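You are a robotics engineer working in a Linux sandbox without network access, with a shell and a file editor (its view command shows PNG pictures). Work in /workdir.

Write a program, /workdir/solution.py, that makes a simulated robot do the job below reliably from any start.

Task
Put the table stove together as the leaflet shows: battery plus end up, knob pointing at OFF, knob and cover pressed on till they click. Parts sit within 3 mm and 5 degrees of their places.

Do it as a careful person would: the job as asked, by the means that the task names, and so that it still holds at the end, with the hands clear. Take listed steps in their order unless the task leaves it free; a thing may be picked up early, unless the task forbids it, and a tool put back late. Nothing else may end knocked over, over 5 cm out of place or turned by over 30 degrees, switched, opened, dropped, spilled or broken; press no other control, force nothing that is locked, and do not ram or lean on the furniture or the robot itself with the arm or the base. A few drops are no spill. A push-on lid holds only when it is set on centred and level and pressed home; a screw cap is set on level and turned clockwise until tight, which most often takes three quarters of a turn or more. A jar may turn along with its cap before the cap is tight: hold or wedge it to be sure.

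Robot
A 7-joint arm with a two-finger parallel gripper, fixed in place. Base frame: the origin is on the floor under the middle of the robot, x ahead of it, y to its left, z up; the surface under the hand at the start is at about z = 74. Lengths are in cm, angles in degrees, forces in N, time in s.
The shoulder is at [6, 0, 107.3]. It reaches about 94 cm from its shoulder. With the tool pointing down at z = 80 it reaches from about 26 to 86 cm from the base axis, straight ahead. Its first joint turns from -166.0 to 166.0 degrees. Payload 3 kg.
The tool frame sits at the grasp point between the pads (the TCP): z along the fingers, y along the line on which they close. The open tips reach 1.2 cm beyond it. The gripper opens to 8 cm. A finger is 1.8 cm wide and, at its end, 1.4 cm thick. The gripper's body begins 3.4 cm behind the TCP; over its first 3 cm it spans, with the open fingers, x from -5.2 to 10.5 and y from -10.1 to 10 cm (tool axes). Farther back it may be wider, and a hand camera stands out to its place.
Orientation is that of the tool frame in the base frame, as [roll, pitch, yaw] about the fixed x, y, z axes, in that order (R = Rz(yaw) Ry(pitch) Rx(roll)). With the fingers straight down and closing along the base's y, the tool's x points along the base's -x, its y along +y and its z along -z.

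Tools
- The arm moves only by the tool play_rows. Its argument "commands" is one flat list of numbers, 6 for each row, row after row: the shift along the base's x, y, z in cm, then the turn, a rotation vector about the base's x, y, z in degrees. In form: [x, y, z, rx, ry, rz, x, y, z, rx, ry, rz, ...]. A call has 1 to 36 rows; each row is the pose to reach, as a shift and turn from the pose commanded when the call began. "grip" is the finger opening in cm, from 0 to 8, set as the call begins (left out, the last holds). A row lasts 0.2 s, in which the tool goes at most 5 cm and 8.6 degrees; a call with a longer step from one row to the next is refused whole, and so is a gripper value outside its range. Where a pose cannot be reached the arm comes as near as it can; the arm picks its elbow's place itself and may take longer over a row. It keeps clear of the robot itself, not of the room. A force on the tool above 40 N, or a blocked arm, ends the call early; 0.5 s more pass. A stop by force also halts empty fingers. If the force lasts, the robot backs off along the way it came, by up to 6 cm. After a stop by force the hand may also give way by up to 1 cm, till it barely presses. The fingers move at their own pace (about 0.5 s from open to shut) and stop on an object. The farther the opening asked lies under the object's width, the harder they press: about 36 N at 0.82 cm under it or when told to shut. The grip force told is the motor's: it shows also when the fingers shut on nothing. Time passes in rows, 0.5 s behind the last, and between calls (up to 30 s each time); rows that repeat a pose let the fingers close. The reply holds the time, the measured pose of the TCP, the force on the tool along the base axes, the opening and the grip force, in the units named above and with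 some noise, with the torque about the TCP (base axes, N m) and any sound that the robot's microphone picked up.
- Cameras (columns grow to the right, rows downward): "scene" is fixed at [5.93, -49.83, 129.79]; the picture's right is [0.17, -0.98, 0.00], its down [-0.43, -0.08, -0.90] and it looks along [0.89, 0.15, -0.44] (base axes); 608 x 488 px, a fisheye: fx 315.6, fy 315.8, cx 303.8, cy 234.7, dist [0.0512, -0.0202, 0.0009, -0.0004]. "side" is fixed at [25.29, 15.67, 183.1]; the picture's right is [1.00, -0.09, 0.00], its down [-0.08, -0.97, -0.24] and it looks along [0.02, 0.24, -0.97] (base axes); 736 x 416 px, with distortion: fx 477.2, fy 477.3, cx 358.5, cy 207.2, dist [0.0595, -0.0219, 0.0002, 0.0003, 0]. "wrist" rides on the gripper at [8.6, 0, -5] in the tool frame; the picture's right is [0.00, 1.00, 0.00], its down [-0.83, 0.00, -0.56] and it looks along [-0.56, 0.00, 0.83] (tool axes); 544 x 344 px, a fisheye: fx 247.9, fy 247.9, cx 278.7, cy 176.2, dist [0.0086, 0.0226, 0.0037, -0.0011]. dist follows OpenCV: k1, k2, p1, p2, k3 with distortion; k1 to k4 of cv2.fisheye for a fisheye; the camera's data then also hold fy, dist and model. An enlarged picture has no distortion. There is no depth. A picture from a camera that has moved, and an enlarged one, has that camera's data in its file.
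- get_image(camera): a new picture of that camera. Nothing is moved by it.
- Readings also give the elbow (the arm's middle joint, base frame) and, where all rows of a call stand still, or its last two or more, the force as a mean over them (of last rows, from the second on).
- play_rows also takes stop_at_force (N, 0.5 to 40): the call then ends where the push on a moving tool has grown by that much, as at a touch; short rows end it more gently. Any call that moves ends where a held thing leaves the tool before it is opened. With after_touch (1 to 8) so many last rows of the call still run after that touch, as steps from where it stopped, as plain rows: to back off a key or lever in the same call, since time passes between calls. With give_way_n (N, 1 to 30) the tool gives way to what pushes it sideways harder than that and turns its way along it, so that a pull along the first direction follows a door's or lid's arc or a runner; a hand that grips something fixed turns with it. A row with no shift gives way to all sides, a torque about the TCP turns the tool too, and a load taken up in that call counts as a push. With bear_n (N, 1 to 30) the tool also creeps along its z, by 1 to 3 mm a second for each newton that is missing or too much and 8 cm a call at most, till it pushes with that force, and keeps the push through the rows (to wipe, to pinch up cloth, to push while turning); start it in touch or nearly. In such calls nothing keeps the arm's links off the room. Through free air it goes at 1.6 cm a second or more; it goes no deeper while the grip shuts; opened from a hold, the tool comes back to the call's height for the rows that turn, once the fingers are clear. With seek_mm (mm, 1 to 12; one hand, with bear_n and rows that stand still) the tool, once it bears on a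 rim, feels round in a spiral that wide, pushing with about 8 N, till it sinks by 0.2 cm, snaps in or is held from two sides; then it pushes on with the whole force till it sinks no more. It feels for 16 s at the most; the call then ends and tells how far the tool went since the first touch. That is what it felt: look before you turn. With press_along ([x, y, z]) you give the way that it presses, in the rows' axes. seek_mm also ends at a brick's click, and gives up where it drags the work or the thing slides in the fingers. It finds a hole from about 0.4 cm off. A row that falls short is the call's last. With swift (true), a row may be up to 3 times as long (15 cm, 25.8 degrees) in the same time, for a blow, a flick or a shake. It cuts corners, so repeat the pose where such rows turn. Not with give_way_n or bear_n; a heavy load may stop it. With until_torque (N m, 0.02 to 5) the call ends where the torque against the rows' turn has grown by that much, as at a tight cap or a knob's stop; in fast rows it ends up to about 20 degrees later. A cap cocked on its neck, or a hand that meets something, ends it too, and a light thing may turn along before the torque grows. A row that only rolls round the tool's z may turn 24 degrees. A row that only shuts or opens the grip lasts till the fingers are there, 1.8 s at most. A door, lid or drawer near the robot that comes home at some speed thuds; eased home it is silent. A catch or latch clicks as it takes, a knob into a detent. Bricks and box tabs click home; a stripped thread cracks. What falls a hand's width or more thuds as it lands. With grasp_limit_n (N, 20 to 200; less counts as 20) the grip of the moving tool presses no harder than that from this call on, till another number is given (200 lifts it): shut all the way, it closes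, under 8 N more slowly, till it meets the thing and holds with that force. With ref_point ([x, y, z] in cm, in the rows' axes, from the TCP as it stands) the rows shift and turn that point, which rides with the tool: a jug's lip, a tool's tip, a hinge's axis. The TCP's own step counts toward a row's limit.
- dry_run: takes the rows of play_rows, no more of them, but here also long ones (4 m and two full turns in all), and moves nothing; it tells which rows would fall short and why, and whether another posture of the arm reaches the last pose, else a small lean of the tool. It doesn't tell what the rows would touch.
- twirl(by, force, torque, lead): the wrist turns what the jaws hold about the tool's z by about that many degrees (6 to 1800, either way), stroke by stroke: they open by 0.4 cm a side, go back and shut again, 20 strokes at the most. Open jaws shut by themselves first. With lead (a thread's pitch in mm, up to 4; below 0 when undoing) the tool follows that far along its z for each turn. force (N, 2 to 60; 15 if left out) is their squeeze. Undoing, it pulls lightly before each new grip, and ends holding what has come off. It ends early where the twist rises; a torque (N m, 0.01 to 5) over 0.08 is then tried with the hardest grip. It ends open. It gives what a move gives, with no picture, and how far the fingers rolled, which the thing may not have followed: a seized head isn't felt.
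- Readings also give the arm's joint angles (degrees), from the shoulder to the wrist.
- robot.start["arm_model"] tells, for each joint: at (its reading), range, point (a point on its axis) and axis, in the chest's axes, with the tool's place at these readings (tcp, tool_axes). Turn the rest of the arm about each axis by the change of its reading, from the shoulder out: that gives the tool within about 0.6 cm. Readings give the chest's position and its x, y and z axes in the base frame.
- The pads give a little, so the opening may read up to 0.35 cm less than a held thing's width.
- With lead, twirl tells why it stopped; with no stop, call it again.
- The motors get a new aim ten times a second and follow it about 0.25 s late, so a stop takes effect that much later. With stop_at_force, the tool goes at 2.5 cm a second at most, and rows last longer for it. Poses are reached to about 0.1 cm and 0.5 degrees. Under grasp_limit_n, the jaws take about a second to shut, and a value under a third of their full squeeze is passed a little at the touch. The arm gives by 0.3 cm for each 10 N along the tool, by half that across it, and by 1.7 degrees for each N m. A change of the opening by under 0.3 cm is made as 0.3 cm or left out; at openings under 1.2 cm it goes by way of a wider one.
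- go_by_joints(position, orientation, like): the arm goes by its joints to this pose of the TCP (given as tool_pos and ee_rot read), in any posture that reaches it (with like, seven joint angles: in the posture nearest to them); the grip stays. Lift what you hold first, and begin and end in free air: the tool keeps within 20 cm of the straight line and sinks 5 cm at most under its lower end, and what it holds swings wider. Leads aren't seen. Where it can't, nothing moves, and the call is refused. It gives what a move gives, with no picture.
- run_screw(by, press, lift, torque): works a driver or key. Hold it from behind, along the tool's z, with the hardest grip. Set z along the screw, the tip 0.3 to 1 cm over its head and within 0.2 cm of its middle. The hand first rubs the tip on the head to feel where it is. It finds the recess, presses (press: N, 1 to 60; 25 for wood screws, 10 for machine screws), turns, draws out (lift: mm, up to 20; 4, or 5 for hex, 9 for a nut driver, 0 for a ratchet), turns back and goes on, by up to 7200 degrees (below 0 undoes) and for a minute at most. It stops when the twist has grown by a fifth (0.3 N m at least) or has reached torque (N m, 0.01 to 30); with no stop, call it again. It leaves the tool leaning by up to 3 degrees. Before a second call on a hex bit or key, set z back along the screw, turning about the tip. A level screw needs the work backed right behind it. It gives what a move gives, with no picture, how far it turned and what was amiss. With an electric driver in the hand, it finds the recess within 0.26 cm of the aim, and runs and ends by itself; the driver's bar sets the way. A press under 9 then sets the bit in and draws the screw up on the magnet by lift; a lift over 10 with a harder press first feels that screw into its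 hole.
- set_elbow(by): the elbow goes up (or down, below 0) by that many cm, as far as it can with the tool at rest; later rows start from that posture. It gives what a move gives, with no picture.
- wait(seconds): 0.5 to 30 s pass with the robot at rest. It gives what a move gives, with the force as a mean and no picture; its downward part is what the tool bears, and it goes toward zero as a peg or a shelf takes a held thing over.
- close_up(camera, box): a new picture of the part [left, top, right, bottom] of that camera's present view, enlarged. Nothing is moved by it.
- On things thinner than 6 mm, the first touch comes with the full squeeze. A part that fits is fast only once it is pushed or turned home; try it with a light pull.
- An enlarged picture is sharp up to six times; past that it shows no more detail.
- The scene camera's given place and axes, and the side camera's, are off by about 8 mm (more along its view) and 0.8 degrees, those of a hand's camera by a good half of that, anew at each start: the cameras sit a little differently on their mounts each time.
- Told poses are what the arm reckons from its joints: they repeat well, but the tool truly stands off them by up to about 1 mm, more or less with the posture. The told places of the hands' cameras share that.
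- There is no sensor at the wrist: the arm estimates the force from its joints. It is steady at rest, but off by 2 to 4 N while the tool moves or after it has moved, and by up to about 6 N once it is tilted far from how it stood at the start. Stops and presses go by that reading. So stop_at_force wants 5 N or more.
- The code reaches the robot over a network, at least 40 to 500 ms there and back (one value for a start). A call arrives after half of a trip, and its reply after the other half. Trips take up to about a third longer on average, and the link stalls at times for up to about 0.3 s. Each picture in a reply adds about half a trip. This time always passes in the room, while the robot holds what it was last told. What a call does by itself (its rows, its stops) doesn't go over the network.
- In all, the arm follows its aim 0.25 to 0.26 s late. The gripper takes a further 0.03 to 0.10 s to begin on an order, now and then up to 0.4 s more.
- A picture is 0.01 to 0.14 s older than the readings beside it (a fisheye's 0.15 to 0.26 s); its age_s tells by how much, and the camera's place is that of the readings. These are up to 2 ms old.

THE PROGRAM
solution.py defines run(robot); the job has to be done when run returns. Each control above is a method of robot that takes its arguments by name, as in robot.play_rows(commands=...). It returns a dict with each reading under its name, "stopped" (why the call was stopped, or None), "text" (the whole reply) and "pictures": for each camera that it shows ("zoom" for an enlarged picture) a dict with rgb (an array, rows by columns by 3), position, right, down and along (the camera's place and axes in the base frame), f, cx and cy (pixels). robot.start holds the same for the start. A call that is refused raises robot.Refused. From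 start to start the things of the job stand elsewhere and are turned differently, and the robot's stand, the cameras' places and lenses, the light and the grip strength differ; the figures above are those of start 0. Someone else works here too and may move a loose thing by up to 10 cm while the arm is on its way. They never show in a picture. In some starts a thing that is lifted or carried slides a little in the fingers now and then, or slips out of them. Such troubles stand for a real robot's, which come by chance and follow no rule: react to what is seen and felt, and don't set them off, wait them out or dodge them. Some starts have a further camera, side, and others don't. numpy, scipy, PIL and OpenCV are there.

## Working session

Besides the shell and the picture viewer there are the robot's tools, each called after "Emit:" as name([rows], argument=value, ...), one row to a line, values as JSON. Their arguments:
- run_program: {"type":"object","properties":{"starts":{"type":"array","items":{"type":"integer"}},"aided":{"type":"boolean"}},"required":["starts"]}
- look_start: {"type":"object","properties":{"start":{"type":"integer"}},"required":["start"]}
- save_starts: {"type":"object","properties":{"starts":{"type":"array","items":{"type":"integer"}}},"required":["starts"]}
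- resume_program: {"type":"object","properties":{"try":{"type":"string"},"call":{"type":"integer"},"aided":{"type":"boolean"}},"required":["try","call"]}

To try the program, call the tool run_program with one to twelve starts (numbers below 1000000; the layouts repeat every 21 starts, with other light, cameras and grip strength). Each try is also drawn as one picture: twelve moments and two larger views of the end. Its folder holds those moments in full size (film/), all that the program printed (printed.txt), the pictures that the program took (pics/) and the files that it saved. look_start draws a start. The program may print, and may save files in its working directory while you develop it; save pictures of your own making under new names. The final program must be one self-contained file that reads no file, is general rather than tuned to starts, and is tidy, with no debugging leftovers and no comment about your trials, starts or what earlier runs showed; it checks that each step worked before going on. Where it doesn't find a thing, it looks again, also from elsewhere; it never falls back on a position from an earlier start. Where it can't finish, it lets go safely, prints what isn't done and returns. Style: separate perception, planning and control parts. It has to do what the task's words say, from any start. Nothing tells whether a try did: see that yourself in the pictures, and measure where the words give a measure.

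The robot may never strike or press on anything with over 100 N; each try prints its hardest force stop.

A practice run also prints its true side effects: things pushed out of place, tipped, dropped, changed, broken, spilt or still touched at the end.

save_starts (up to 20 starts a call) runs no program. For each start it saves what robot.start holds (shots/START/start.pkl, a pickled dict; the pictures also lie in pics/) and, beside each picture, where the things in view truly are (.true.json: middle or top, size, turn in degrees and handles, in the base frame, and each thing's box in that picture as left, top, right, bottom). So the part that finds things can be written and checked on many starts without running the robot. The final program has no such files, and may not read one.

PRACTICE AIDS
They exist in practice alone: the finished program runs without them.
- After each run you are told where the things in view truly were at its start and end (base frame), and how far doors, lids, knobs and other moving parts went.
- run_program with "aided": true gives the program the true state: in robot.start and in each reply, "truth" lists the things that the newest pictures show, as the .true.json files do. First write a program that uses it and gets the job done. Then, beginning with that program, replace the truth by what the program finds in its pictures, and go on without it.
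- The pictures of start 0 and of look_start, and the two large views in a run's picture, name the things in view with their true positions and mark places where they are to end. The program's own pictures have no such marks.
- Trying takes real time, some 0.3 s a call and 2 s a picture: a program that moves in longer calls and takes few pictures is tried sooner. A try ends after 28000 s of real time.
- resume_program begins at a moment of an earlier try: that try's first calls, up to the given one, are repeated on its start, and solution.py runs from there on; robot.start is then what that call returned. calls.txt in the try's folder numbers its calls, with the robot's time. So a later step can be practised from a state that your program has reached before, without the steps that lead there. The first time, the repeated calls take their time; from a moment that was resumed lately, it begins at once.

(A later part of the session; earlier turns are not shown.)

```bash
cd /workdir && ls dev dev/src && wc -l dev/src/* && cat dev/src/00* dev/src/10* dev/src/20*
```

```text
dev:
__pycache__
all.sh
build.sh
data.py
dims.py
ed.py
fit_parts.py
fit_parts2.py
fit_stove.py
fitlib.py
mont.py
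sm.sh
src
t.py
t2.py
t_all.py
t_cal.py
t_col.py
t_fin.py
t_hand.py
t_hunt.py
t_leaf.py
t_pad.py
t_plan.py
t_tab.py
tr.sh
truth.py
util.py
x_collect.py
x_debug.py
x_exp.py
xlib.py

dev/src:
00_head.py
10_geometry.py
20_models.py
30_vision.py
40_search.py
45_camera.py
50_kinematics.py
55_steps.py
60_planner.py
70_arm.py
80_scout.py
90_job.py
    18 dev/src/00_head.py
   286 dev/src/10_geometry.py
   142 dev/src/20_models.py
   172 dev/src/30_vision.py
   395 dev/src/40_search.py
    95 dev/src/45_camera.py
    73 dev/src/50_kinematics.py
   134 dev/src/55_steps.py
   262 dev/src/60_planner.py
   103 dev/src/70_arm.py
   259 dev/src/80_scout.py
   221 dev/src/90_job.py
  2160 total
"""Puts the table stove together as its leaflet shows.

Lengths are in cm, angles in degrees and forces in N. The parts of the program are: geometry
and the shapes of the things, perception (the hand camera alone), planning, control, and the job.
"""

from contextlib import suppress
from dataclasses import dataclass, field, replace
from functools import cached_property, lru_cache

import cv2
import numpy as np
from numpy.linalg import inv as inverse, norm
from scipy.optimize import least_squares
from scipy.spatial import KDTree
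from scipy.spatial.transform import Rotation


# ======================================================================================
# Geometry: frames (4 x 4 matrices) and solids
# ======================================================================================

X, Y, Z = np.eye(3)


def frame(place=(0, 0, 0), turn=(0, 0, 0)):
    """A frame from its origin and a rotation vector in degrees."""
    pose = np.eye(4)
    pose[:3, :3] = cv2.Rodrigues(np.radians(np.asarray(turn, float)))[0]
    pose[:3, 3] = place
    return pose


def apply(pose, points):
    return np.asarray(points, float) @ pose[:3, :3].T + pose[:3, 3]


def shifted(pose, shift):
    return frame(shift) @ pose


def turn_between(start, end):
    """The rotation vector in degrees, about the base axes, from one frame to another."""
    return Rotation.from_matrix(end[:3, :3] @ start[:3, :3].T).as_rotvec(degrees=True)


def blend(start, end, share):
    pose = frame(turn=turn_between(start, end) * share) @ start
    pose[:3, 3] = start[:3, 3] + (end[:3, 3] - start[:3, 3]) * share
    return pose


def is_near(pose, other, distance, angle):
    return norm(pose[:3, 3] - other[:3, 3]) < distance and norm(turn_between(pose, other)) < angle


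def raised(pose, height):
    return shifted(pose, Z * height)


def unit(vectors):
    return vectors / (norm(vectors, axis=-1, keepdims=True) + 1e-12)


def wrap(angle):
    return (angle + 180.0) % 360.0 - 180.0


def bearing(vector):
    return np.degrees(np.arctan2(vector[1], vector[0]))


def heading_vector(angle):
    return np.array([np.cos(np.radians(angle)), np.sin(np.radians(angle)), 0.0])


def lean_of(pose):
    """The angle between a frame's z axis and the vertical."""
    return np.degrees(np.arccos(np.clip(pose[2, 2], -1, 1)))


def spaced(start, end, step):
    """Points spread evenly over a segment, leaving out its ends."""
    count = max(1, int(round(norm(end - start) / step)))
    return start + (np.arange(count)[:, None] + 0.5) / count * (end - start)


def lattice(*axes):
    return np.stack(np.meshgrid(*axes, indexing="ij"), -1).reshape(-1, len(axes))


def span(reach, step):
    """Values from -reach to reach that include zero."""
    count = int(np.ceil(reach / step - 1e-9))
    return np.arange(-count, count + 1) * step


def thinned(rows, count):
    return rows[np.linspace(0, len(rows) - 1, count).astype(int)]


def circle(radius, height, step):
    angles = np.linspace(0, 2 * np.pi, 2 * max(3, int(np.pi * radius / step)), endpoint=False)
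    radial = np.stack([np.cos(angles), np.sin(angles), 0 * angles], 1)
    return radial * radius + Z * height, radial


class Lathe:
    """A solid of revolution, given by its counter-clockwise (radius, height) outline."""

    def __init__(self, outline, at=(0, 0, 0)):
        self.corners = np.array(outline, float)
        self.at = np.array(at, float)
        self.sides = np.roll(self.corners, -1, 0) - self.corners
        self.normals = unit(self.sides[:, ::-1] * (1, -1))

    def edges(self, eye, step):
        """Points and tangents on the creases and on the silhouette, as seen from eye."""
        eye = eye - self.at
        points, tangents = [], []
        for i, (radius, height) in enumerate(self.corners):
            before, after = self.normals[i - 1], self.normals[i]
            if radius == 0:
                continue
            ring, radial = circle(radius, height, step)
            if before @ after > 0.88:
                sight = np.stack([((eye - ring) * radial).sum(1), eye[2] - ring[:, 2]], 1)
                rim = (sight @ before) * (sight @ after) < 0
                ring, radial = ring[rim], radial[rim]
            points.append(ring)
            tangents.append(radial[:, [1, 0, 2]] * (-1, 1, 0))
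            needed = after @ (radius, height - eye[2])
            offered = after[0] * norm(eye[:2])
            if abs(needed) < abs(offered):
                for sign in (-1, 1):
                    out = heading_vector(bearing(eye) + sign * np.degrees(np.arccos(needed / offered)))
                    start = out * radius + Z * height
                    along = out * self.sides[i, 0] + Z * self.sides[i, 1]
                    points.append(spaced(start, start + along, step))
                    tangents.append(np.tile(unit(along), (len(points[-1]), 1)))
        return np.vstack(points) + self.at, np.vstack(tangents)

    def hides(self, points, eye):
        """Which of the points this solid hides from eye."""
        start, ray = points - self.at, unit(eye - points)
        (x, y, z), (dx, dy, dz) = start.T[:, :, None], ray.T[:, :, None]
        across, up = self.normals.T
        rest = (self.normals * self.corners).sum(1) - up * z
        a = across ** 2 * (dx * dx + dy * dy) - (up * dz) ** 2 + 1e-12
        b = across ** 2 * (x * dx + y * dy) + rest * up * dz
        square = b * b - a * (across ** 2 * (x * x + y * y) - rest ** 2)
        hidden = np.zeros(len(points), bool)
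        for sign in (-1, 1):
            way = (sign * np.sqrt(np.maximum(square, 0)) - b) / a
            dr = np.hypot(x + way * dx, y + way * dy) - self.corners[:, 0]
            dh = z + way * dz - self.corners[:, 1]
            share = (dr * self.sides[:, 0] + dh * self.sides[:, 1]) / (self.sides ** 2).sum(1)
            on_face = (abs(dr * across + dh * up) < 1e-4) & (share >= 0) & (share <= 1)
            hidden |= (on_face & (way > 0.02)).any(1)
        return hidden

    def skin(self, step):
        rings = [self.corners] + [spaced(c, c + s, step) for c, s in zip(self.corners, self.sides)
                                  if norm(s) > step]
        return np.vstack([circle(r, h, step)[0] for r, h in np.vstack(rings) if r > 0]) + self.at


class Wires:
    """Straight lines, each given by its two ends."""

    def __init__(self, ends):
        self.ends = np.array(ends, float)

    def edges(self, eye, step):
        points = [spaced(a, b, step) for a, b in self.ends]
        return np.vstack(points), np.repeat(unit(self.ends[:, 1] - self.ends[:, 0]), [len(p) for p in points], 0)

    def hides(self, points, eye):
        return np.zeros(len(points), bool)

    def skin(self, step):
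        return np.vstack([spaced(a, b, step) for a, b in self.ends])


class Prism(Wires):
    """An (x, z) outline, star-shaped about its first corner, extruded over a range of y."""

    def __init__(self, outline, depth, pose=np.eye(4)):
        count = len(outline)
        self.corners = apply(pose, [(x, y, z) for y in depth for x, z in outline])
        lines, faces = [], []
        for i in range(count):
            j = (i + 1) % count
            lines += [(i, j), (i + count, j + count), (i, i + count)]
            faces += [(i, j, j + count), (i, j + count, i + count)]
            if 0 < i < count - 1:
                faces += [(0, i, j), (count, i + count, j + count)]
        super().__init__(self.corners[np.array(lines)])
        self.faces = self.corners[np.array(faces)]

    def hides(self, points, eye):
        faces = self.faces - eye
        shares = (points - eye) @ np.linalg.inv(faces[abs(np.linalg.det(faces)) > 1e-9])
        behind = (shares.sum(2) - 1) * norm(points - eye, axis=1) > 0.02
        return (behind & (shares.min(2) >= 0)).any(0)

    def skin(self, step):
        points = [self.corners, super().skin(step)]
        for a, b, c in self.faces:
            for start in spaced(a, b, step):
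                points.append(spaced(start, start + (c - b) * norm(start - a) / norm(b - a), step))
        return np.vstack(points)


class Cutout(Prism):
    """A prism of which only the silhouette shows, grown by a rounding; its outline runs counter-clockwise."""

    def __init__(self, outline, depth, rounding=0.0):
        super().__init__(outline, depth)
        self.rounding = rounding

    def edges(self, eye, step):
        """As seen from eye, the tangents have the solid on their left."""
        front, back = np.arange(len(self.corners)).reshape(2, -1)
        borders = set()
        for face in [front, back[::-1], *zip(front, back, np.roll(back, -1), np.roll(front, -1))]:
            corners = self.corners[list(face)]
            if np.cross(corners, np.roll(corners, -1, 0)).sum(0) @ (eye - corners[0]) > 0:
                borders.update(zip(face, np.roll(face, -1)))
        rim = sorted(line for line in borders if line[::-1] not in borders)
        points, tangents = Wires(self.corners[np.array(rim)]).edges(eye, step)
        return points + self.rounding * unit(np.cross(tangents, eye - points)), tangents


def rectangle(x, z):
    return [(x[0], z[0]), (x[1], z[0]), (x[1], z[1]), (x[0], z[1])]


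def block(x, y, z, pose=np.eye(4)):
    return Prism(rectangle(x, z), y, pose)


class Shape:
    """Some solids in a common frame; those listed as plain hide things but show no edges."""

    def __init__(self, name, colour, solids, plain=()):
        self.name, self.colour = name, colour
        self.solids, self.plain = list(solids), list(plain)

    def hides(self, points, eye):
        hidden = np.zeros(len(points), bool)
        for solid in self.solids + self.plain:
            hidden[~hidden] = solid.hides(points[~hidden], eye)
        return hidden

    def edges(self, eye, step):
        """Points and tangents of the edges that can be seen from eye."""
        points, tangents = (np.vstack(part) for part in zip(*(solid.edges(eye, step) for solid in self.solids)))
        seen = ~self.hides(points, eye)
        return points[seen], tangents[seen]

    @lru_cache(maxsize=None)
    def sketch(self, eye):
        """A few edge points, their tangents and a few points of the face, for a quick search."""
        eye, face = np.array(eye), self.skin(self.reach / 5)
        points, tangents = self.edges(eye, self.reach / 20)
        return thinned(points, 90), thinned(tangents, 90), thinned(face[~self.hides(face, eye)], 23)

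    @lru_cache(maxsize=None)
    def skin(self, step):
        return np.vstack([solid.skin(step) for solid in self.solids + self.plain])

    @cached_property
    def middle(self):
        return (self.skin(2.0).min(0) + self.skin(2.0).max(0)) / 2

    @cached_property
    def reach(self):
        """The radius of a ball about the middle that holds the shape."""
        return norm(self.skin(2.0) - self.middle, axis=1).max()


@dataclass(eq=False)
class Thing:
    """A shape at a pose."""

    shape: Shape
    pose: np.ndarray

    @property
    def middle(self):
        return apply(self.pose, self.shape.middle)

    def skin(self, step):
        return apply(self.pose, self.shape.skin(step))

    def hides(self, points, eye):
        hidden = norm(np.cross(unit(points - eye), self.middle - eye), axis=1) < 1.1 * self.shape.reach
        if hidden.any():
            back = inverse(self.pose)
            hidden[hidden] = self.shape.hides(apply(back, points[hidden]), apply(back, eye))
        return hidden


# ======================================================================================
# The shapes of the things and of the hand
# ======================================================================================

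TABLE = 74.0
PLATE = 5.0
BOARD = 1.0
SPARK_SOCKET, PROBE_SOCKET = (-1.763, 3.315, 0), (1.763, 3.315, 0)
WELL, STEM = (14.72, 5.81, 0), (14.72, -5.81, 0)
SLOTS = [frame(turn=Z * angle) @ frame(X * 9.62, Z * 180) for angle in (45, 135, 225, 315)]
HOLDERS = [frame((-4.815, y, BOARD)) for y in (-7.5, -2.5, 2.5, 7.5)]


def socket(outer, mouth, bore, floor, top, at=(0, 0, 0)):
    return Lathe([(bore, floor), (outer, floor), (outer, top), (mouth, top), (bore, top - mouth + bore)], at)


def slot(height, pose):
    return block((-1.66, 1.66), (-0.7, 0.7), (0, height), pose)


def turned(*outline):
    return [Lathe(outline)]


def leaflet_shape():
    sheet = frame((0, -9.7, 0.4), X * 59)
    columns, rows = np.linspace(-20.1, 20.1, 5), np.linspace(0.8, 27.1, 4)
    lines = [((x, rows[0], 0), (x, rows[-1], 0)) for x in (-21, *columns, 21)]
    lines += [((-20.1, y, 0), (20.1, y, 0)) for y in (0, *rows)]
    easel = Prism([(-9.65, 0), (9.65, 0), (6.1, 26.5), (-9.65, 0.4)], (-21, 21), frame(turn=Z * 90))
    return Shape("leaflet", "white", [Wires(apply(sheet, lines))], [easel])


# The stove's frame lies on its plate under the burner, x towards the knob, y the way of OFF.
BURNER_BASE = Shape("burner base", "black", [
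    Lathe([(0, 0), (4.6, 0), (4.6, 0.15), (4.4, 0.4), (0, 0.4)]),
    socket(1.7, 1.33, 1.14, 0.4, 2.0),
])
STOVE = Shape("stove", "grey", [
    block((-11.5, 18.5), (-11, 11), (-4.2, 0)),
    *BURNER_BASE.solids,
    socket(0.68, 0.475, 0.345, 0.4, 1.8, SPARK_SOCKET),
    socket(0.68, 0.475, 0.345, 0.4, 1.8, PROBE_SOCKET),
    Lathe([(1.72, 0), (2.1, 0), (2.1, 1.28), (2.026, 1.405), (1.856, 1.405), (1.72, 1.21)], WELL),
    Lathe([(0, 0), (0.9, 0), (0.9, 0.19), (0.3, 0.19), (0.3, 1.14), (0.2, 1.295), (0, 1.295)], STEM),
    *(slot(1.58, pose) for pose in SLOTS),
], [block((7.1, 8.5), (11, 13.6), (-3, -1))])
STAND = Shape("parts stand", "wood", [
    block((-7.5, 7.5), (-10, 10), (0, BOARD)),
    socket(0.876, 0.5, 0.36, BOARD, 2.26, (5.23, -6, 0)),
    socket(0.876, 0.5, 0.36, BOARD, 2.26, (5.23, 0, 0)),
    socket(1.1, 0.74, 0.6, BOARD, 1.85, (5.23, 6, 0)),
    *(slot(1.4, pose) for pose in HOLDERS),
])
LEAFLET = leaflet_shape()

IGNITER = Shape("igniter", "white", turned(
    (0, 0), (0.2, 0), (0.3, 0.105), (0.3, 1.41), (0.6, 1.41), (0.6, 3.35), (0.575, 3.44), (0.4, 3.7),
    (0.12, 3.7), (0.12, 4.5), (0, 4.5)))
PROBE = Shape("flame probe", "copper", turned(
    (0, 0), (0.2, 0), (0.3, 0.105), (0.3, 1.41), (0.6, 1.41), (0.6, 3.35), (0.575, 3.44), (0.4, 3.7),
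    (0.3, 3.7), (0.3, 4.38), (0.1, 4.8), (0, 4.8)))
HEAD = Shape("burner head", "grey", turned(
    (0, 0), (0.94, 0), (1.075, 0.125), (1.075, 1.6), (1.8, 1.6), (2.7, 2.095), (2.7, 3.4), (1.4, 3.4),
    (1.4, 4.45), (1.25, 4.6), (0.72, 4.6), (0.596, 4.477), (0.596, 3.4), (0, 3.4)))
PAN = Shape("drip pan", "blue", turned(
    (4.73, 0), (7.0, 0), (7.445, 0.6), (7.445, 2), (7.14, 2), (7.14, 0.6), (7.04, 0.3), (4.69, 0.3)))
RING = Shape("flame ring", "brass", turned((1.46, 0.15), (1.6, 0), (2.9, 0), (2.9, 1.0), (2.6, 1.3), (1.46, 1.3)))
CAP = Shape("centre cap", "brass", turned(
    (0, 0), (0.45, 0), (0.525, 0.08), (0.525, 1.19), (1.2, 1.19), (1.2, 2.07), (0.6, 2.3), (0, 2.35)))
FIN = Shape("support fin", "black", [Cutout(
    [(1.2, 5.6), (5.4, 6.5), (5.4, 7.2), (1.2, 7.4), (-0.6, 7.4), (-1.2, 6.8), (-1.2, 0), (1.2, 0)], (-0.25, 0.25))])
BATTERY = Shape("battery", "red", turned(
    (0, 0), (1.55, 0), (1.65, 0.1), (1.65, 5.9), (1.55, 6.0), (0.45, 6.0), (0.45, 6.15), (0, 6.15)))
COVER = Shape("battery cover", "black", turned(
    (2.15, 0.15), (2.29, 0), (2.5, 0), (2.5, 2.7), (2.3, 2.9), (0, 2.9), (0, 2.55), (2.15, 2.55)))
KNOB = Shape("knob", "black", [
    Lathe([(0, 0), (2, 0), (2, 1.2), (0, 1.2)]),
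    Cutout(rectangle((-1.8, 1.8), (1.0, 2.6)), (-0.34, 0.34), rounding=0.2),
    block((0.4, 1.71), (-0.16, 0.16), (2.8, 2.84)),
], [block((-1.9, 1.9), (-0.44, 0.44), (1.2, 2.7))])

# By how much each part may be tipped about its x axis when it rests on something flat.
LEANS = {
    IGNITER: (0, 90), PROBE: (0, 90), HEAD: (0, 50.5, 90, 140, 180), PAN: (0,), RING: (0, 90, 180),
    CAP: (0, 59, 90, 159, 180), FIN: (90, -90), BATTERY: (0, 90, 180), COVER: (0, 90, 180),
    KNOB: (0, 90, 135, -135, 180),
}


def is_round(shape):
    return all(isinstance(solid, Lathe) for solid in shape.solids)


def resting(shape, lean):
    """The pose of a tipped shape that lies on the plane z = 0 with its middle over the origin."""
    pose = frame(turn=X * lean) @ frame(-shape.middle)
    return raised(pose, -apply(pose, shape.skin(0.2))[:, 2].min())


@lru_cache(maxsize=64)
def hand_boxes(opening):
    """Boxes round the hand as (x, y, z) ranges in the tool's frame, the two fingertips first."""
    half = opening / 2
    fingers = [((-0.9, 0.9), (half, half + 1.45), (-0.7, 1.2)), ((-1.1, 1.1), (half + 0.3, half + 2.65), (-3.4, -0.7))]
    return np.array([(x, sorted(np.multiply(y, side)), z) for x, y, z in fingers for side in (1, -1)] + [
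        ((-2.1, 2.1), (-10.2, 10.2), (-5.0, -3.4)),
        ((-3.2, 3.2), (-11.5, 11.5), (-15, -5.0)),
        ((-5.3, 0), (-1.7, 1.7), (-9, -4.9)),
        ((7.2, 10.8), (-2.2, 2.2), (-9, -4.6)),
        ((0, 8), (-2.2, 2.2), (-11, -7)),
        ((-5, 5), (-5, 5), (-22, -10.5)),
    ])


@lru_cache(maxsize=64)
def hand_corners(opening):
    return np.array([lattice(*box) for box in hand_boxes(opening)])


@lru_cache(maxsize=64)
def hand_skin(opening):
    return np.vstack([block(*box).skin(1.5) for box in hand_boxes(opening)])


@lru_cache(maxsize=64)
def hand_shape(opening):
    """What the hand hides; the outline of a held part still shows between the pads."""
    return Shape("hand", "grey", [block(*box) for box in hand_boxes(opening + 0.15)[:5]])


def pad_shape(opening):
    """The sharp edges of the finger pads."""
    near, far, upper, lower = 0.88, -0.88, -0.56, 0.985
    lines = np.array([
        ((near, 0, upper), (near, 0.95, upper)), ((near, 0.05, lower), (near, 0.97, lower)),
        ((near, 0.97, upper), (near, 1.0, lower)), ((far, 0.1, upper), (far, 0.85, upper)),
        ((near, 0.87, upper), (far, 0.87, upper))]) + Y * opening / 2
    return Shape("pads", "black", [Wires(lines), Wires(lines * (1, -1, 1))])
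```

```bash
cd /workdir && cat dev/src/30* dev/src/40*
```

```text
# ======================================================================================
# Perception, part 1: pictures and the fitting of shapes to their edges
# ======================================================================================


def sample(image, pixels):
    """Bilinear look-up at an array of pixel positions."""
    flat = pixels.reshape(-1, 2).astype(np.float32)
    padded = np.pad(flat, ((0, -len(flat) % 1024), (0, 0))).reshape(-1, 1024, 2)
    if not len(flat):
        return np.zeros(pixels.shape[:-1] + image.shape[2:], image.dtype)
    values = cv2.remap(image, padded, None, cv2.INTER_LINEAR)
    return values.reshape(-1, *image.shape[2:])[:len(flat)].reshape(pixels.shape[:-1] + image.shape[2:])


class View:
    """A distortion-free picture with the state of the hand that took it."""

    def __init__(self, picture, tool, opening, mount):
        self.bytes = np.asarray(picture["rgb"], np.uint8)[..., :3]
        self.focal = float(picture["f"])
        self.centre = np.float32([picture["cx"], picture["cy"]]) - 0.5
        self.size = np.array(self.bytes.shape[1::-1])
        self.tool, self.opening = tool, opening
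        self.tints, self.outlines, self.fresh = None, {}, (None, None)
        self.set_mount(mount)

    def set_mount(self, mount):
        self.pose = self.tool @ mount
        self.eye = self.pose[:3, 3]
        self.from_base = inverse(self.pose)

    def flatten(self, points):
        """Pixels of points given in the camera's frame."""
        return points[..., :2] / np.maximum(points[..., 2:], 1e-3) * self.focal + self.centre

    def pixels(self, points):
        return self.flatten(apply(self.from_base, points))

    def within(self, pixels, margin=4):
        return ((pixels >= margin) & (pixels <= self.size - 1 - margin)).all(-1)

    def on_level(self, pixels, height):
        """Where the rays through pixels meet a level plane."""
        flat = (np.asarray(pixels, float) - self.centre) / self.focal
        rays = flat @ self.pose[:3, :2].T + self.pose[:3, 2]
        return self.eye + rays * (height - self.eye[2]) / np.minimum(rays[..., 2:], -1e-3)

    @cached_property
    def rgb(self):
        return cv2.GaussianBlur(self.bytes.astype(np.float32), (0, 0), 0.8)

    @cached_property
    def slopes(self):
        """The colour gradients in linear light, and for each pixel the gradient that counts as faint."""
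        light = cv2.GaussianBlur((self.bytes / np.float32(255) + 0.05) ** 2.4, (0, 0), 0.8)
        across = cv2.Sobel(light, cv2.CV_32F, 1, 0, scale=255 / 8)
        down = cv2.Sobel(light, cv2.CV_32F, 0, 1, scale=255 / 8)
        gain = 2.4 * light.mean(2) ** (1.4 / 2.4)
        grain = np.median((norm(across, axis=2) / gain)[::4, ::4])
        return across, down, np.float32(gain * (0.25 + 1.2 * grain + 0.006 * self.rgb.mean(2)))

    @cached_property
    def directions(self):
        """For each pixel the doubled angle of its edge, as a vector that fades with the edge."""
        across, down, faint = self.slopes
        xx, yy, xy = (across * across).sum(2), (down * down).sum(2), (across * down).sum(2)
        return np.dstack([xx - yy, 2 * xy]) / (xx + yy + (2 * faint) ** 2)[..., None]

    @cached_property
    def hand(self):
        return Thing(hand_shape(round(self.opening, 2)), self.tool)

    def sees(self, points, screens):
        """Which points lie in the picture and are hidden by none of the things in screens."""
        seen = self.within(self.pixels(points))
        for screen in screens:
            seen[seen] = ~screen.hides(points[seen], self.eye)
        return seen

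    def scale(self, point):
        """Pixels for each cm at a point."""
        return self.focal / max(apply(self.from_base, point)[2], 1.0)

    def normals(self, points, tangents):
        """The unit normals, in the picture, of edges through these points."""
        return unit(self.pixels(points + 0.01 * tangents) - self.pixels(points))[:, ::-1] * (1, -1)


def doubled(normals):
    """Vectors with twice the angle, as in View.directions."""
    across, down = normals[..., 0], normals[..., 1]
    return np.stack([across * across - down * down, 2 * across * down], -1)


class Sighting:
    """The edges of a thing that one view should show, and their matches in the picture."""

    def __init__(self, view, thing, screens):
        step = min(5 / view.scale(thing.middle), thing.shape.reach / 12)
        points, tangents = thing.shape.edges(apply(inverse(thing.pose), view.eye), step)
        seen = view.sees(apply(thing.pose, points), screens)
        self.view, self.points, self.tangents = view, points[seen], tangents[seen]
        self.share = seen.sum() / max(len(seen), 1)
        self.dark_inside = isinstance(thing.shape.solids[0], Cutout)

    def outline(self, pose):
        """Pixels and unit normals of the edge points."""
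        points = apply(pose, self.points)
        return self.view.pixels(points), self.view.normals(points, self.tangents @ pose[:3, :3].T)

    def match(self, pose, reach):
        """Looks for up to three edges of the picture within reach pixels of each edge point."""
        pixels, self.normals = self.outline(pose)
        steps = np.arange(-reach - 1, reach + 2)
        nx, ny = self.normals.T[:, :, None, None]
        line = pixels[:, None] + self.normals[:, None] * steps[:, None]
        beside = self.normals[:, None, ::-1] * (1.5, -1.5)
        band = np.stack([line - beside, line, line + beside])
        across, down, faint = (sample(image, band).mean(0) for image in self.view.slopes)
        rise = across * nx + down * ny
        size = norm(np.minimum(rise, 0) if self.dark_inside else rise, axis=2)
        square = size > 2 * norm(across * ny - down * nx, axis=2)
        strength = (size / np.maximum(faint, 1e-3) * square * self.view.within(line))[:, 1:-1]
        before, here, after = size[:, :-2], size[:, 1:-1], size[:, 2:]
        strength = strength * (here >= before) * (here > after) * (strength > 1)
        offsets = steps[1:-1] + 0.5 * (after - before) / np.maximum(2 * here - before - after, 1e-6)
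        best = np.argsort(-strength, axis=1)[:, :3]
        strength = np.take_along_axis(strength, best, 1)
        self.trust = strength / (strength + 2) * np.minimum(1, 5 * strength / (strength[:, :1] + 1e-6)) ** 2
        offsets = np.take_along_axis(offsets, best, 1) * (strength > 0)
        self.targets = (pixels * self.normals).sum(1, keepdims=True) + offsets

    def places(self, pose):
        """Where the edge points lie along their normals."""
        return (self.view.flatten(apply(self.view.from_base @ pose, self.points)) * self.normals).sum(1)

    def pulls(self, pose, slack):
        """For each edge point the way to its likely match, in pixels, and a weight."""
        gaps = self.targets - self.places(pose)[:, None]
        odds = self.trust * np.exp(-0.5 * (gaps / slack) ** 2)
        total = odds.sum(1)
        return (odds * gaps).sum(1) / (total + 1e-9), total / (total + 0.25)

    def agrees(self, pose, slack=1.2):
        """Which edge points have an edge of the picture right beside them."""
        return ((abs(self.targets - self.places(pose)[:, None]) < slack) & (self.trust > 0.1)).any(1)


def adjust(sightings, poses_of, spread, reaches=(8, 3)):
    """Finds the small numbers, each known to about its spread, that lay the shapes on their edges.

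    poses_of(numbers) gives the pose of each sighting's shape. Returns the numbers.
    """
    spread = np.asarray(spread, float)
    numbers = np.zeros(len(spread))
    for reach in reaches:
        poses = poses_of(numbers)
        for sighting, pose in zip(sightings, poses):
            sighting.match(pose, reach)
        trials = [poses] + [poses_of(numbers + change) for change in np.diag(spread) * 1e-3]
        places = np.array([np.concatenate([s.places(p) for s, p in zip(sightings, t)]) for t in trials])
        effect = (places[1:] - places[0]) * 1e3
        for slack in np.geomspace(reach / 2, reach / 5, 6):
            pulls = [s.pulls(p, slack) for s, p in zip(sightings, poses_of(numbers))]
            gaps, weights = (np.concatenate(part) for part in zip(*pulls))
            weighted = effect * weights / (4 * slack) ** 2
            step = np.linalg.solve(weighted @ effect.T + np.eye(len(spread)), weighted @ gaps - numbers / spread)
            numbers = numbers + step * spread
    return numbers


# ======================================================================================
# Perception, part 2: finding the table and the things on it
# ======================================================================================

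# Ranges of hue, saturation and value, with the table top taken as white, and how much of a
# thing of that colour is sure to show it.
COLOURS = {
    "blue": ((200, 245), (0.3, 1), (0, 9), 0.5),
    "brass": ((37, 55), (0.45, 1), (0, 9), 0.5),
    "wood": ((27, 40), (0.33, 0.7), (0, 9), 0.6),
    "copper": ((12, 28), (0.25, 1), (0, 9), 0.25),
    "red": ((0, 15), (0.2, 1), (0, 9), 0.2),
    "black": ((0, 360), (0, 0.25), (0, 0.52), 0.6),
    "grey": ((0, 360), (0, 0.15), (0.2, 0.9), 0.6),
    "white": ((0, 360), (0, 0.25), (0.5, 9), 0.6),
}
ON_A_SURFACE = (0.5, 0.5, 0.02, 0.05, 0.05, 4)


class Table:
    """The table top; x of its frame leads from the robot to the wall behind it."""

    def __init__(self, pose, half):
        self.pose, self.half = pose, np.array(half)
        self.rim = Thing(Shape("table", "white", [block(*np.outer(half, (-1, 1)), (-3, 0))]), pose)

    def inset(self, points):
        """How far points lie inside the edges, seen from above."""
        return (self.half - abs(apply(inverse(self.pose), points)[..., :2])).min(-1)

    def places(self, step, margin=0.0):
        return apply(self.pose, lattice(*(span(half - margin, step) for half in self.half), [0]))


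def find_table(views, centre):
    """Finds the four straight edges at which the light top ends, in the plane of the top."""
    step, steps = 0.5, span(125, 0.5)
    ground = lattice(steps, steps, [0])
    rise, count = np.zeros((len(ground), 2)), np.full(len(ground), 0.5)
    for view in views:
        pixels = view.pixels(ground + (*centre[:2], TABLE))
        light = np.log(sample(view.rgb, pixels).mean(1) + 5).reshape(len(steps), -1)
        slope, seen = np.stack(np.gradient(light), -1).reshape(-1, 2), view.within(pixels, 8)
        rise[seen] += (slope / (norm(slope, axis=1, keepdims=True) + 0.03))[seen]
        count += seen
    ground, rise, offsets = ground[count > 1, :2], (rise / count[:, None])[count > 1], span(180, step)

    def sides(angle, least, most):
        way, width = heading_vector(angle)[:2], offsets - offsets[:, None]
        profile = np.bincount(np.rint((ground @ way - offsets[0]) / step).astype(int), rise @ way, len(offsets))
        profile = np.convolve(profile, (1, 2, 1), "same")
        gain = (profile[:, None] - profile) * (width > least) * (width < most)
        return gain.max(), offsets[list(np.unravel_index(gain.argmax(), gain.shape))]

    ahead = bearing(sum(view.pose[:3, 2] for view in views))
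    angle = max(ahead + span(50, 0.5), key=lambda trial: sides(trial, 50, 90)[0])
    ends = np.array([sides(angle, 50, 90)[1], sides(angle + 90, 100, 180)[1]])
    pose = frame((*centre[:2], TABLE), Z * angle) @ frame((*ends.mean(1), 0))
    return Table(pose, np.ptp(ends, axis=1) / 2)


def lies_over(base, points):
    corners, inner = base.shape.solids[0].corners, apply(inverse(base.pose), points)
    return ((inner > corners.min(0)) & (inner < corners.max(0)))[..., :2].all(-1)


class Relief:
    """The height of the tallest of some things within a margin of each place."""

    def __init__(self, things, margin):
        heights = np.full((400, 400), TABLE, np.float32)
        for thing in things:
            skin = thing.skin(0.6)
            np.maximum.at(heights, self.cells(skin), skin[:, 2])
        self.heights = cv2.dilate(heights, cv2.getStructuringElement(cv2.MORPH_ELLIPSE, (2 * margin + 1,) * 2))

    @staticmethod
    def cells(points):
        return tuple(np.clip(np.rint(points[:, :2]).astype(int) + 200, 0, 399).T)

    def at(self, points):
        return self.heights[self.cells(points)]


@dataclass
class World:
    """What is known of the room: the things, which of them have to be found anew, and which is held."""

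    table: Table = None
    things: list = field(default_factory=list)
    doubtful: list = field(default_factory=list)
    held: Thing = None

    def get(self, shape):
        return next((thing for thing in self.things if thing.shape is shape), None)

    def without(self, *things):
        return [thing for thing in self.things if thing not in things]

    def riders(self, base):
        """The parts that stand on or in the stove or the stand."""
        parts = [thing for thing in self.things if thing.shape in LEANS and thing is not self.held]
        return [part for part in parts if base.shape in (STAND, STOVE) and lies_over(base, part.pose[:3, 3])]

    def move(self, thing, pose):
        """Notes a new pose for a thing, and for the parts that ride on it."""
        change = pose @ inverse(thing.pose)
        for other in [*self.riders(thing), thing]:
            other.pose = change @ other.pose

    def doubt(self, thing):
        if thing not in self.doubtful:
            self.doubtful.append(thing)

    def lose(self):
        """Notes that the held part has fallen to somewhere below, and returns it."""
        part, self.held = self.held, None
        part.pose = raised(part.pose, self.supported([part.middle])[0, 2] - part.skin(1.0)[:, 2].min())
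        self.doubt(part)
        return part

    def certain(self, *others):
        """A copy without the doubtful things, the others, and whatever rides on these."""
        gone = [*self.doubtful, *others]
        return World(self.table, self.without(*gone, *(part for base in gone for part in self.riders(base))))

    def supported(self, places):
        """The places, lifted onto the stand's board or the stove's plate where these lie."""
        places = np.array(places, float)
        places[:, 2] = TABLE
        for thing in self.things:
            if thing.shape in (STAND, STOVE):
                places[lies_over(thing, places), 2] = TABLE + (BOARD if thing.shape is STAND else PLATE)
        return places

    def vacant(self, places):
        """Those of the places, on what lies there, where no known thing stands."""
        places = self.supported(places)
        for thing in self.things:
            if thing.shape is not FIN:
                places = places[~thing.hides(places + Z * 0.7, thing.middle + (0.1, 0.1, 500))]
        taken = KDTree(np.vstack([thing.skin(0.6) for thing in self.things]))
        return places[taken.query(places + Z, distance_upper_bound=1.0)[0] > 0.6]


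def tinted(view, colour, world):
    """A mask of the pixels that have one of the COLOURS."""
    if view.tints is None:
        ground = view.on_level(lattice(*(np.linspace(0, size, 24) for size in view.size)), TABLE)
        ground = ground[world.table.inset(ground) > 0] if world.table else ground[:0]
        bare = ground[view.sees(ground, [view.hand, *world.things])]
        if len(bare) > 10:
            white = np.percentile(sample(view.rgb, view.pixels(bare)), 60, axis=0)
        else:
            white = np.percentile(view.rgb[::8, ::8], 85, axis=(0, 1))
        view.tints = cv2.cvtColor(view.rgb / np.float32(white + 1), cv2.COLOR_RGB2HSV)
    low, high = np.array(COLOURS[colour][:3], float).T
    return cv2.inRange(view.tints, low, high).astype(np.float32) / 255


def sightings_of(views, thing, screens):
    near = [view for view in views
            if view.within(view.pixels(thing.middle), -thing.shape.reach * view.scale(thing.middle))]
    sightings = [Sighting(view, thing, [view.hand, *screens]) for view in near]
    return [sighting for sighting in sightings if len(sighting.points) > 12]


def likeness_of(sightings, pose, directions):
    """How well an outline follows the pictures' edge directions, from about 0 (not at all) to 1."""
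    outlines = [sighting.outline(pose) for sighting in sightings]
    agreement = [sample(image, pixels) * doubled(normals) for image, (pixels, normals) in zip(directions, outlines)]
    return np.vstack(agreement).sum(1).mean()


def fit(views, thing, screens, spread=ON_A_SURFACE, reaches=(8, 3, 2), axes=None):
    """Moves the thing onto its edges in the views; spread says how free it is along and about axes.

    Returns its likeness.
    """
    axes = frame(thing.pose[:3, 3]) if axes is None else axes
    rest = inverse(axes) @ thing.pose
    sightings = sightings_of(views, thing, screens)
    if not sightings:
        return 0.0

    def poses_of(numbers):
        return [axes @ frame(numbers[:3], numbers[3:]) @ rest] * len(sightings)

    thing.pose = poses_of(adjust(sightings, poses_of, spread, reaches))[0]
    return likeness_of(sightings, thing.pose, [sighting.view.directions for sighting in sightings])


def best_pose(sightings, poses, step):
    """Of many poses, about step apart, the one at which the edges are most like the pictures'."""
    unlikeness = np.zeros(len(poses))
    for sighting in sightings:
        view, points, tangents = sighting.view, thinned(sighting.points, 150), thinned(sighting.tangents, 150)
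        directions = cv2.GaussianBlur(view.directions, (0, 0), 0.4 * step * view.scale(poses[0, :3, 3]))
        in_camera = np.float32(view.from_base @ poses).transpose(0, 2, 1)
        here, there = (view.flatten(np.float32(ends) @ in_camera[:, :3, :3] + in_camera[:, 3:, :3])
                       for ends in (points, points + 0.05 * tangents))
        unlikeness += (sample(directions, here) * doubled(unit(there - here))).sum((1, 2))
    return poses[unlikeness.argmin()]


def track(views, thing, screens, reach, axes=None):
    """Like fit, for a thing that may be off by as much as reach along and about the axes."""
    axes = frame(thing.pose[:3, 3]) if axes is None else axes
    sightings = sightings_of(views, thing, screens)
    if not sightings:
        return 0.0
    per_cm = np.repeat([1, np.degrees(1 / thing.shape.reach)], 3)
    step = next(step for step in np.geomspace(0.06, 3, 60) if np.prod(2 * (reach // (per_cm * step)) + 1) < 8000)
    moves = lattice(*(np.arange(-count, count + 1) for count in reach // (per_cm * step))) * per_cm * step
    poses = axes @ np.array([frame(move[:3], move[3:]) for move in moves]) @ inverse(axes) @ thing.pose
    scale, expected = sightings[0].view.scale(thing.middle), thing.pose
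    results = []
    for start, first_reach in ((expected, 0.1), (best_pose(sightings, poses, step), step)):
        thing.pose = start
        reaches = (int(first_reach * scale) + 3, 4, 2)
        results.append((fit(views, thing, screens, np.multiply(reach, 0.3), reaches, axes), thing.pose))
    likeness, thing.pose = results[int(results[1][0] > results[0][0] + 0.02)]
    if is_round(thing.shape):
        thing.pose = thing.pose @ frame(turn=-Z * turn_between(np.eye(4), inverse(expected) @ thing.pose))
    return likeness


def colour_share(views, thing, world):
    """The largest share of the thing's surface that one of the views shows in its colour."""
    skin, shares = thing.skin(round(thing.shape.reach / 8, 2)), [0.0]
    for view in views:
        seen = skin[view.sees(skin, [thing, view.hand, *world.without(thing)])]
        if len(seen) > 0.1 * len(skin):
            shares.append(sample(tinted(view, thing.shape.colour, world), view.pixels(seen)).mean())
    return max(shares)


def sweep(view, shape, rests, places, step, directions, mask):
    """Slides the shape's outline over the places; yields the best (likeness, pose) of each patch."""
    blur = 0.45 * step * view.scale(places.mean(0))
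    directions = cv2.GaussianBlur(directions, (0, 0), blur) * np.float32(np.hypot(1, blur / 1.8))
    patches = np.floor(places[:, :2] / (24 * step)) @ (1, 1000)
    for patch in np.unique(patches):
        some, best = places[patches == patch], (0.0, None)
        centre, in_camera = some.mean(0), apply(view.from_base, some).astype(np.float32)[:, None]

        def look_up(image, points, which=slice(None)):
            return sample(image, view.flatten(in_camera[which] + np.float32(points @ view.pose[:3, :3])))

        for rest in rests:
            eye = apply(inverse(rest), view.eye - centre)
            grain = 2.0 ** np.round(np.log2(norm(eye) / 8))
            points, tangents, face = shape.sketch(tuple(np.round(eye / grain) * grain + 0.01))
            tint = np.minimum(look_up(mask, apply(rest, face)).mean(1) / COLOURS[shape.colour][3], 1)
            likely = tint > 0.4
            if likely.any():
                points = apply(rest, points)
                wanted = doubled(view.normals(centre + points, tangents @ rest[:3, :3].T)).ravel() / len(points)
                likeness = look_up(directions, points, likely).reshape(likely.sum(), -1) @ wanted * tint[likely]
                if likeness.max() > best[0]:
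                    best = likeness.max(), shifted(rest, some[likely][likeness.argmax()])
        if best[0] > 0.1:
            yield best


def spun(shape, rest, step, middle=0.0, reach=180.0):
    """The resting pose turned about the vertical in steps that move its outline by about step."""
    return [frame(turn=Z * (middle + turn)) @ rest for turn in span(reach, np.degrees(step / shape.reach))]


def fresh_directions(view, world):
    """The view's edge directions, faded where the known things or the table's rim account for them."""
    known = tuple(world.things)
    if view.fresh[0] != known:
        expected = np.zeros_like(view.directions)
        for thing in [*known, *([world.table.rim] if world.table else [])]:
            if thing not in view.outlines:
                sightings = sightings_of([view], thing, world.without(thing))
                view.outlines[thing] = [sighting.outline(thing.pose) for sighting in sightings]
            radius = int(3.5 + 0.08 * min(view.scale(thing.middle), 60))
            for pixels, normals in view.outlines[thing]:
                for pixel, direction in zip(np.rint(pixels).astype(int).tolist(), doubled(normals).tolist()):
                    cv2.circle(expected, pixel, radius, direction, -1)
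        agreement = (expected * unit(view.directions)).sum(2, keepdims=True).clip(0, 1)
        view.fresh = known, view.directions * np.float32(1 - 0.8 * agreement)
    return view.fresh[1]


def propose(view, shape, rests, places, step, world):
    """Yields (likeness, pose) for the most promising of the resting poses at the places."""
    middles = places + Z * apply(rests[0], shape.middle)[2]
    pixels, mask = view.pixels(middles), tinted(view, shape.colour, world)
    likely = view.within(pixels)
    if likely.any():
        size = (int(2 * shape.reach * view.scale(middles[likely].mean(0))) + 1,) * 2
        directions = fresh_directions(view, world)
        signs = cv2.blur(np.dstack([mask, norm(directions, axis=2) > 0.4]), size)
        likely[likely] = sample(signs, pixels[likely]).min(1) > 0.015
        likely[likely] = view.sees(middles[likely], [t for t in world.things if t.shape in (LEAFLET, STOVE)])
    if likely.any():
        yield from sweep(view, shape, rests, places[likely], step, directions, mask)


def credit(views, thing, world):
    """A thing's likeness to the edges that nothing known accounts for, less if it is hidden or lacks its colour."""
    sightings = sightings_of(views, thing, world.things)
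    if not sightings:
        return 0.0
    likeness = likeness_of(sightings, thing.pose, [fresh_directions(sighting.view, world) for sighting in sightings])
    shown, tint = max(sighting.share for sighting in sightings), colour_share(views, thing, world)
    return likeness * min(1.0, 1.8 * shown) * min(1.0, tint / COLOURS[thing.shape.colour][3])


def best_first(entries):
    return sorted(entries, key=lambda entry: -entry[0])


def hunt(views, shape, rests, places, step, world, tries=12):
    """Looks for a shape that rests at one of the places. Returns (credit, thing), best first."""
    tried, found = [], []
    for _, pose in best_first(entry for view in views for entry in propose(view, shape, rests, places, step, world)):
        if len(tried) < tries and not any(abs(pose - other).max() < 1.5 * step for other in tried):
            tried.append(pose)
            thing, first = Thing(shape, pose), int(step * max(12, min(v.scale(pose[:3, 3]) for v in views))) + 2
            fit(views, thing, world.things, (step, step) + ON_A_SURFACE[2:], (first, 3, 2))
            found.append((credit(views, thing, world), thing))
    return best_first(found)


def settle(views, shape, pose, world):
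    """Fits a part freely to views from several sides. Returns (credit, thing)."""
    thing = Thing(shape, pose)
    for reach in (0.5, 0.2):
        first = int(reach * min(view.scale(thing.middle) for view in views)) + 2
        fit(views, thing, world.things, [reach] * 3 + [20 * reach] * 3, (first, first // 2 + 1, 2), frame(thing.middle))
    sunk = TABLE - thing.skin(0.45)[:, 2].min()
    thing.pose = raised(thing.pose, max(sunk, 0))
    return credit(views, thing, world) * (sunk < 0.4), thing


def attitudes(shape, count=120):
    """Groups of poses, centred on the origin, that together point a shape in every direction."""
    leans = np.degrees(np.arccos(np.linspace(1, -1, count)))
    tips = [frame(turn=heading_vector(137.5 * i) * lean) @ frame(-shape.middle) for i, lean in enumerate(leans)]
    spins = [0] if is_round(shape) else range(0, 360, 12)
    return [[frame(turn=Z * spin) @ tip for tip in tips[first:first + 12] for spin in spins]
            for first in range(0, count, 12)]


def hunt_leaning(views, shape, places, world):
    """Like hunt, for a part that may lie at any angle and on other things."""
    step, found = shape.reach / 11, []
    places = places[np.unique(np.floor(places[:, :2] / step), axis=0, return_index=True)[1]]
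    places = world.supported(places) + Z * (1 + shape.reach / 4)
    proposals = [(*entry, view) for view in views for rests in attitudes(shape)
                 for entry in propose(view, shape, rests, places, step, world)]
    for _, pose, view in best_first(proposals)[:20]:
        thing = Thing(shape, pose)
        ray = unit(thing.middle - view.eye)
        other = min(views, key=lambda other: unit(thing.middle - other.eye) @ ray)
        sighting = Sighting(other, thing, [])
        if len(sighting.points):
            pose = best_pose([sighting], np.array([shifted(pose, ray * way) for way in span(6, step / 2)]), step)
        found.append(settle(views, shape, pose, world))
    return found


def plus_end_checked(views, battery, world):
    """The battery's pose, reversed if the red of its jacket reaches the end taken for plus."""
    def redness(height):
        points = apply(battery.pose, circle(1.66, height, 0.2)[0])
        return np.concatenate([[0.0]] + [
            sample(tinted(view, "red", world), view.pixels(points[view.sees(points, [battery, *world.things])]))
            for view in views]).mean()

    return battery.pose @ frame(Z * 6.0, X * 180) if redness(5.2) > redness(0.8) + 0.1 else battery.pose


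def find_part(views, shape, places, guesses, world):
    """Looks for a part that may have fallen, near the guessed poses or at one of the places."""
    step, flat = 0.25, []
    for lean in LEANS[shape]:
        rest = resting(shape, lean)
        rests = [rest] if is_round(shape) and lean % 180 == 0 else spun(shape, rest, 1.5 * step)
        flat += hunt(views, shape, rests, world.supported(places), step, world, 5)
    flat = best_first(flat)
    free = [settle(views, shape, pose, world) for pose in [*guesses, *(thing.pose for _, thing in flat[:3])]]
    if max([entry[0] for entry in flat + free], default=0) < 0.62 and len(views) < 5:
        free += hunt_leaning(views, shape, places, world)
    found = best_first(flat + [(0.9 * worth, thing) for worth, thing in free])
    for _, thing in found[:3] if shape is BATTERY else ():
        thing.pose = plus_end_checked(views, thing, world)
    return found
```

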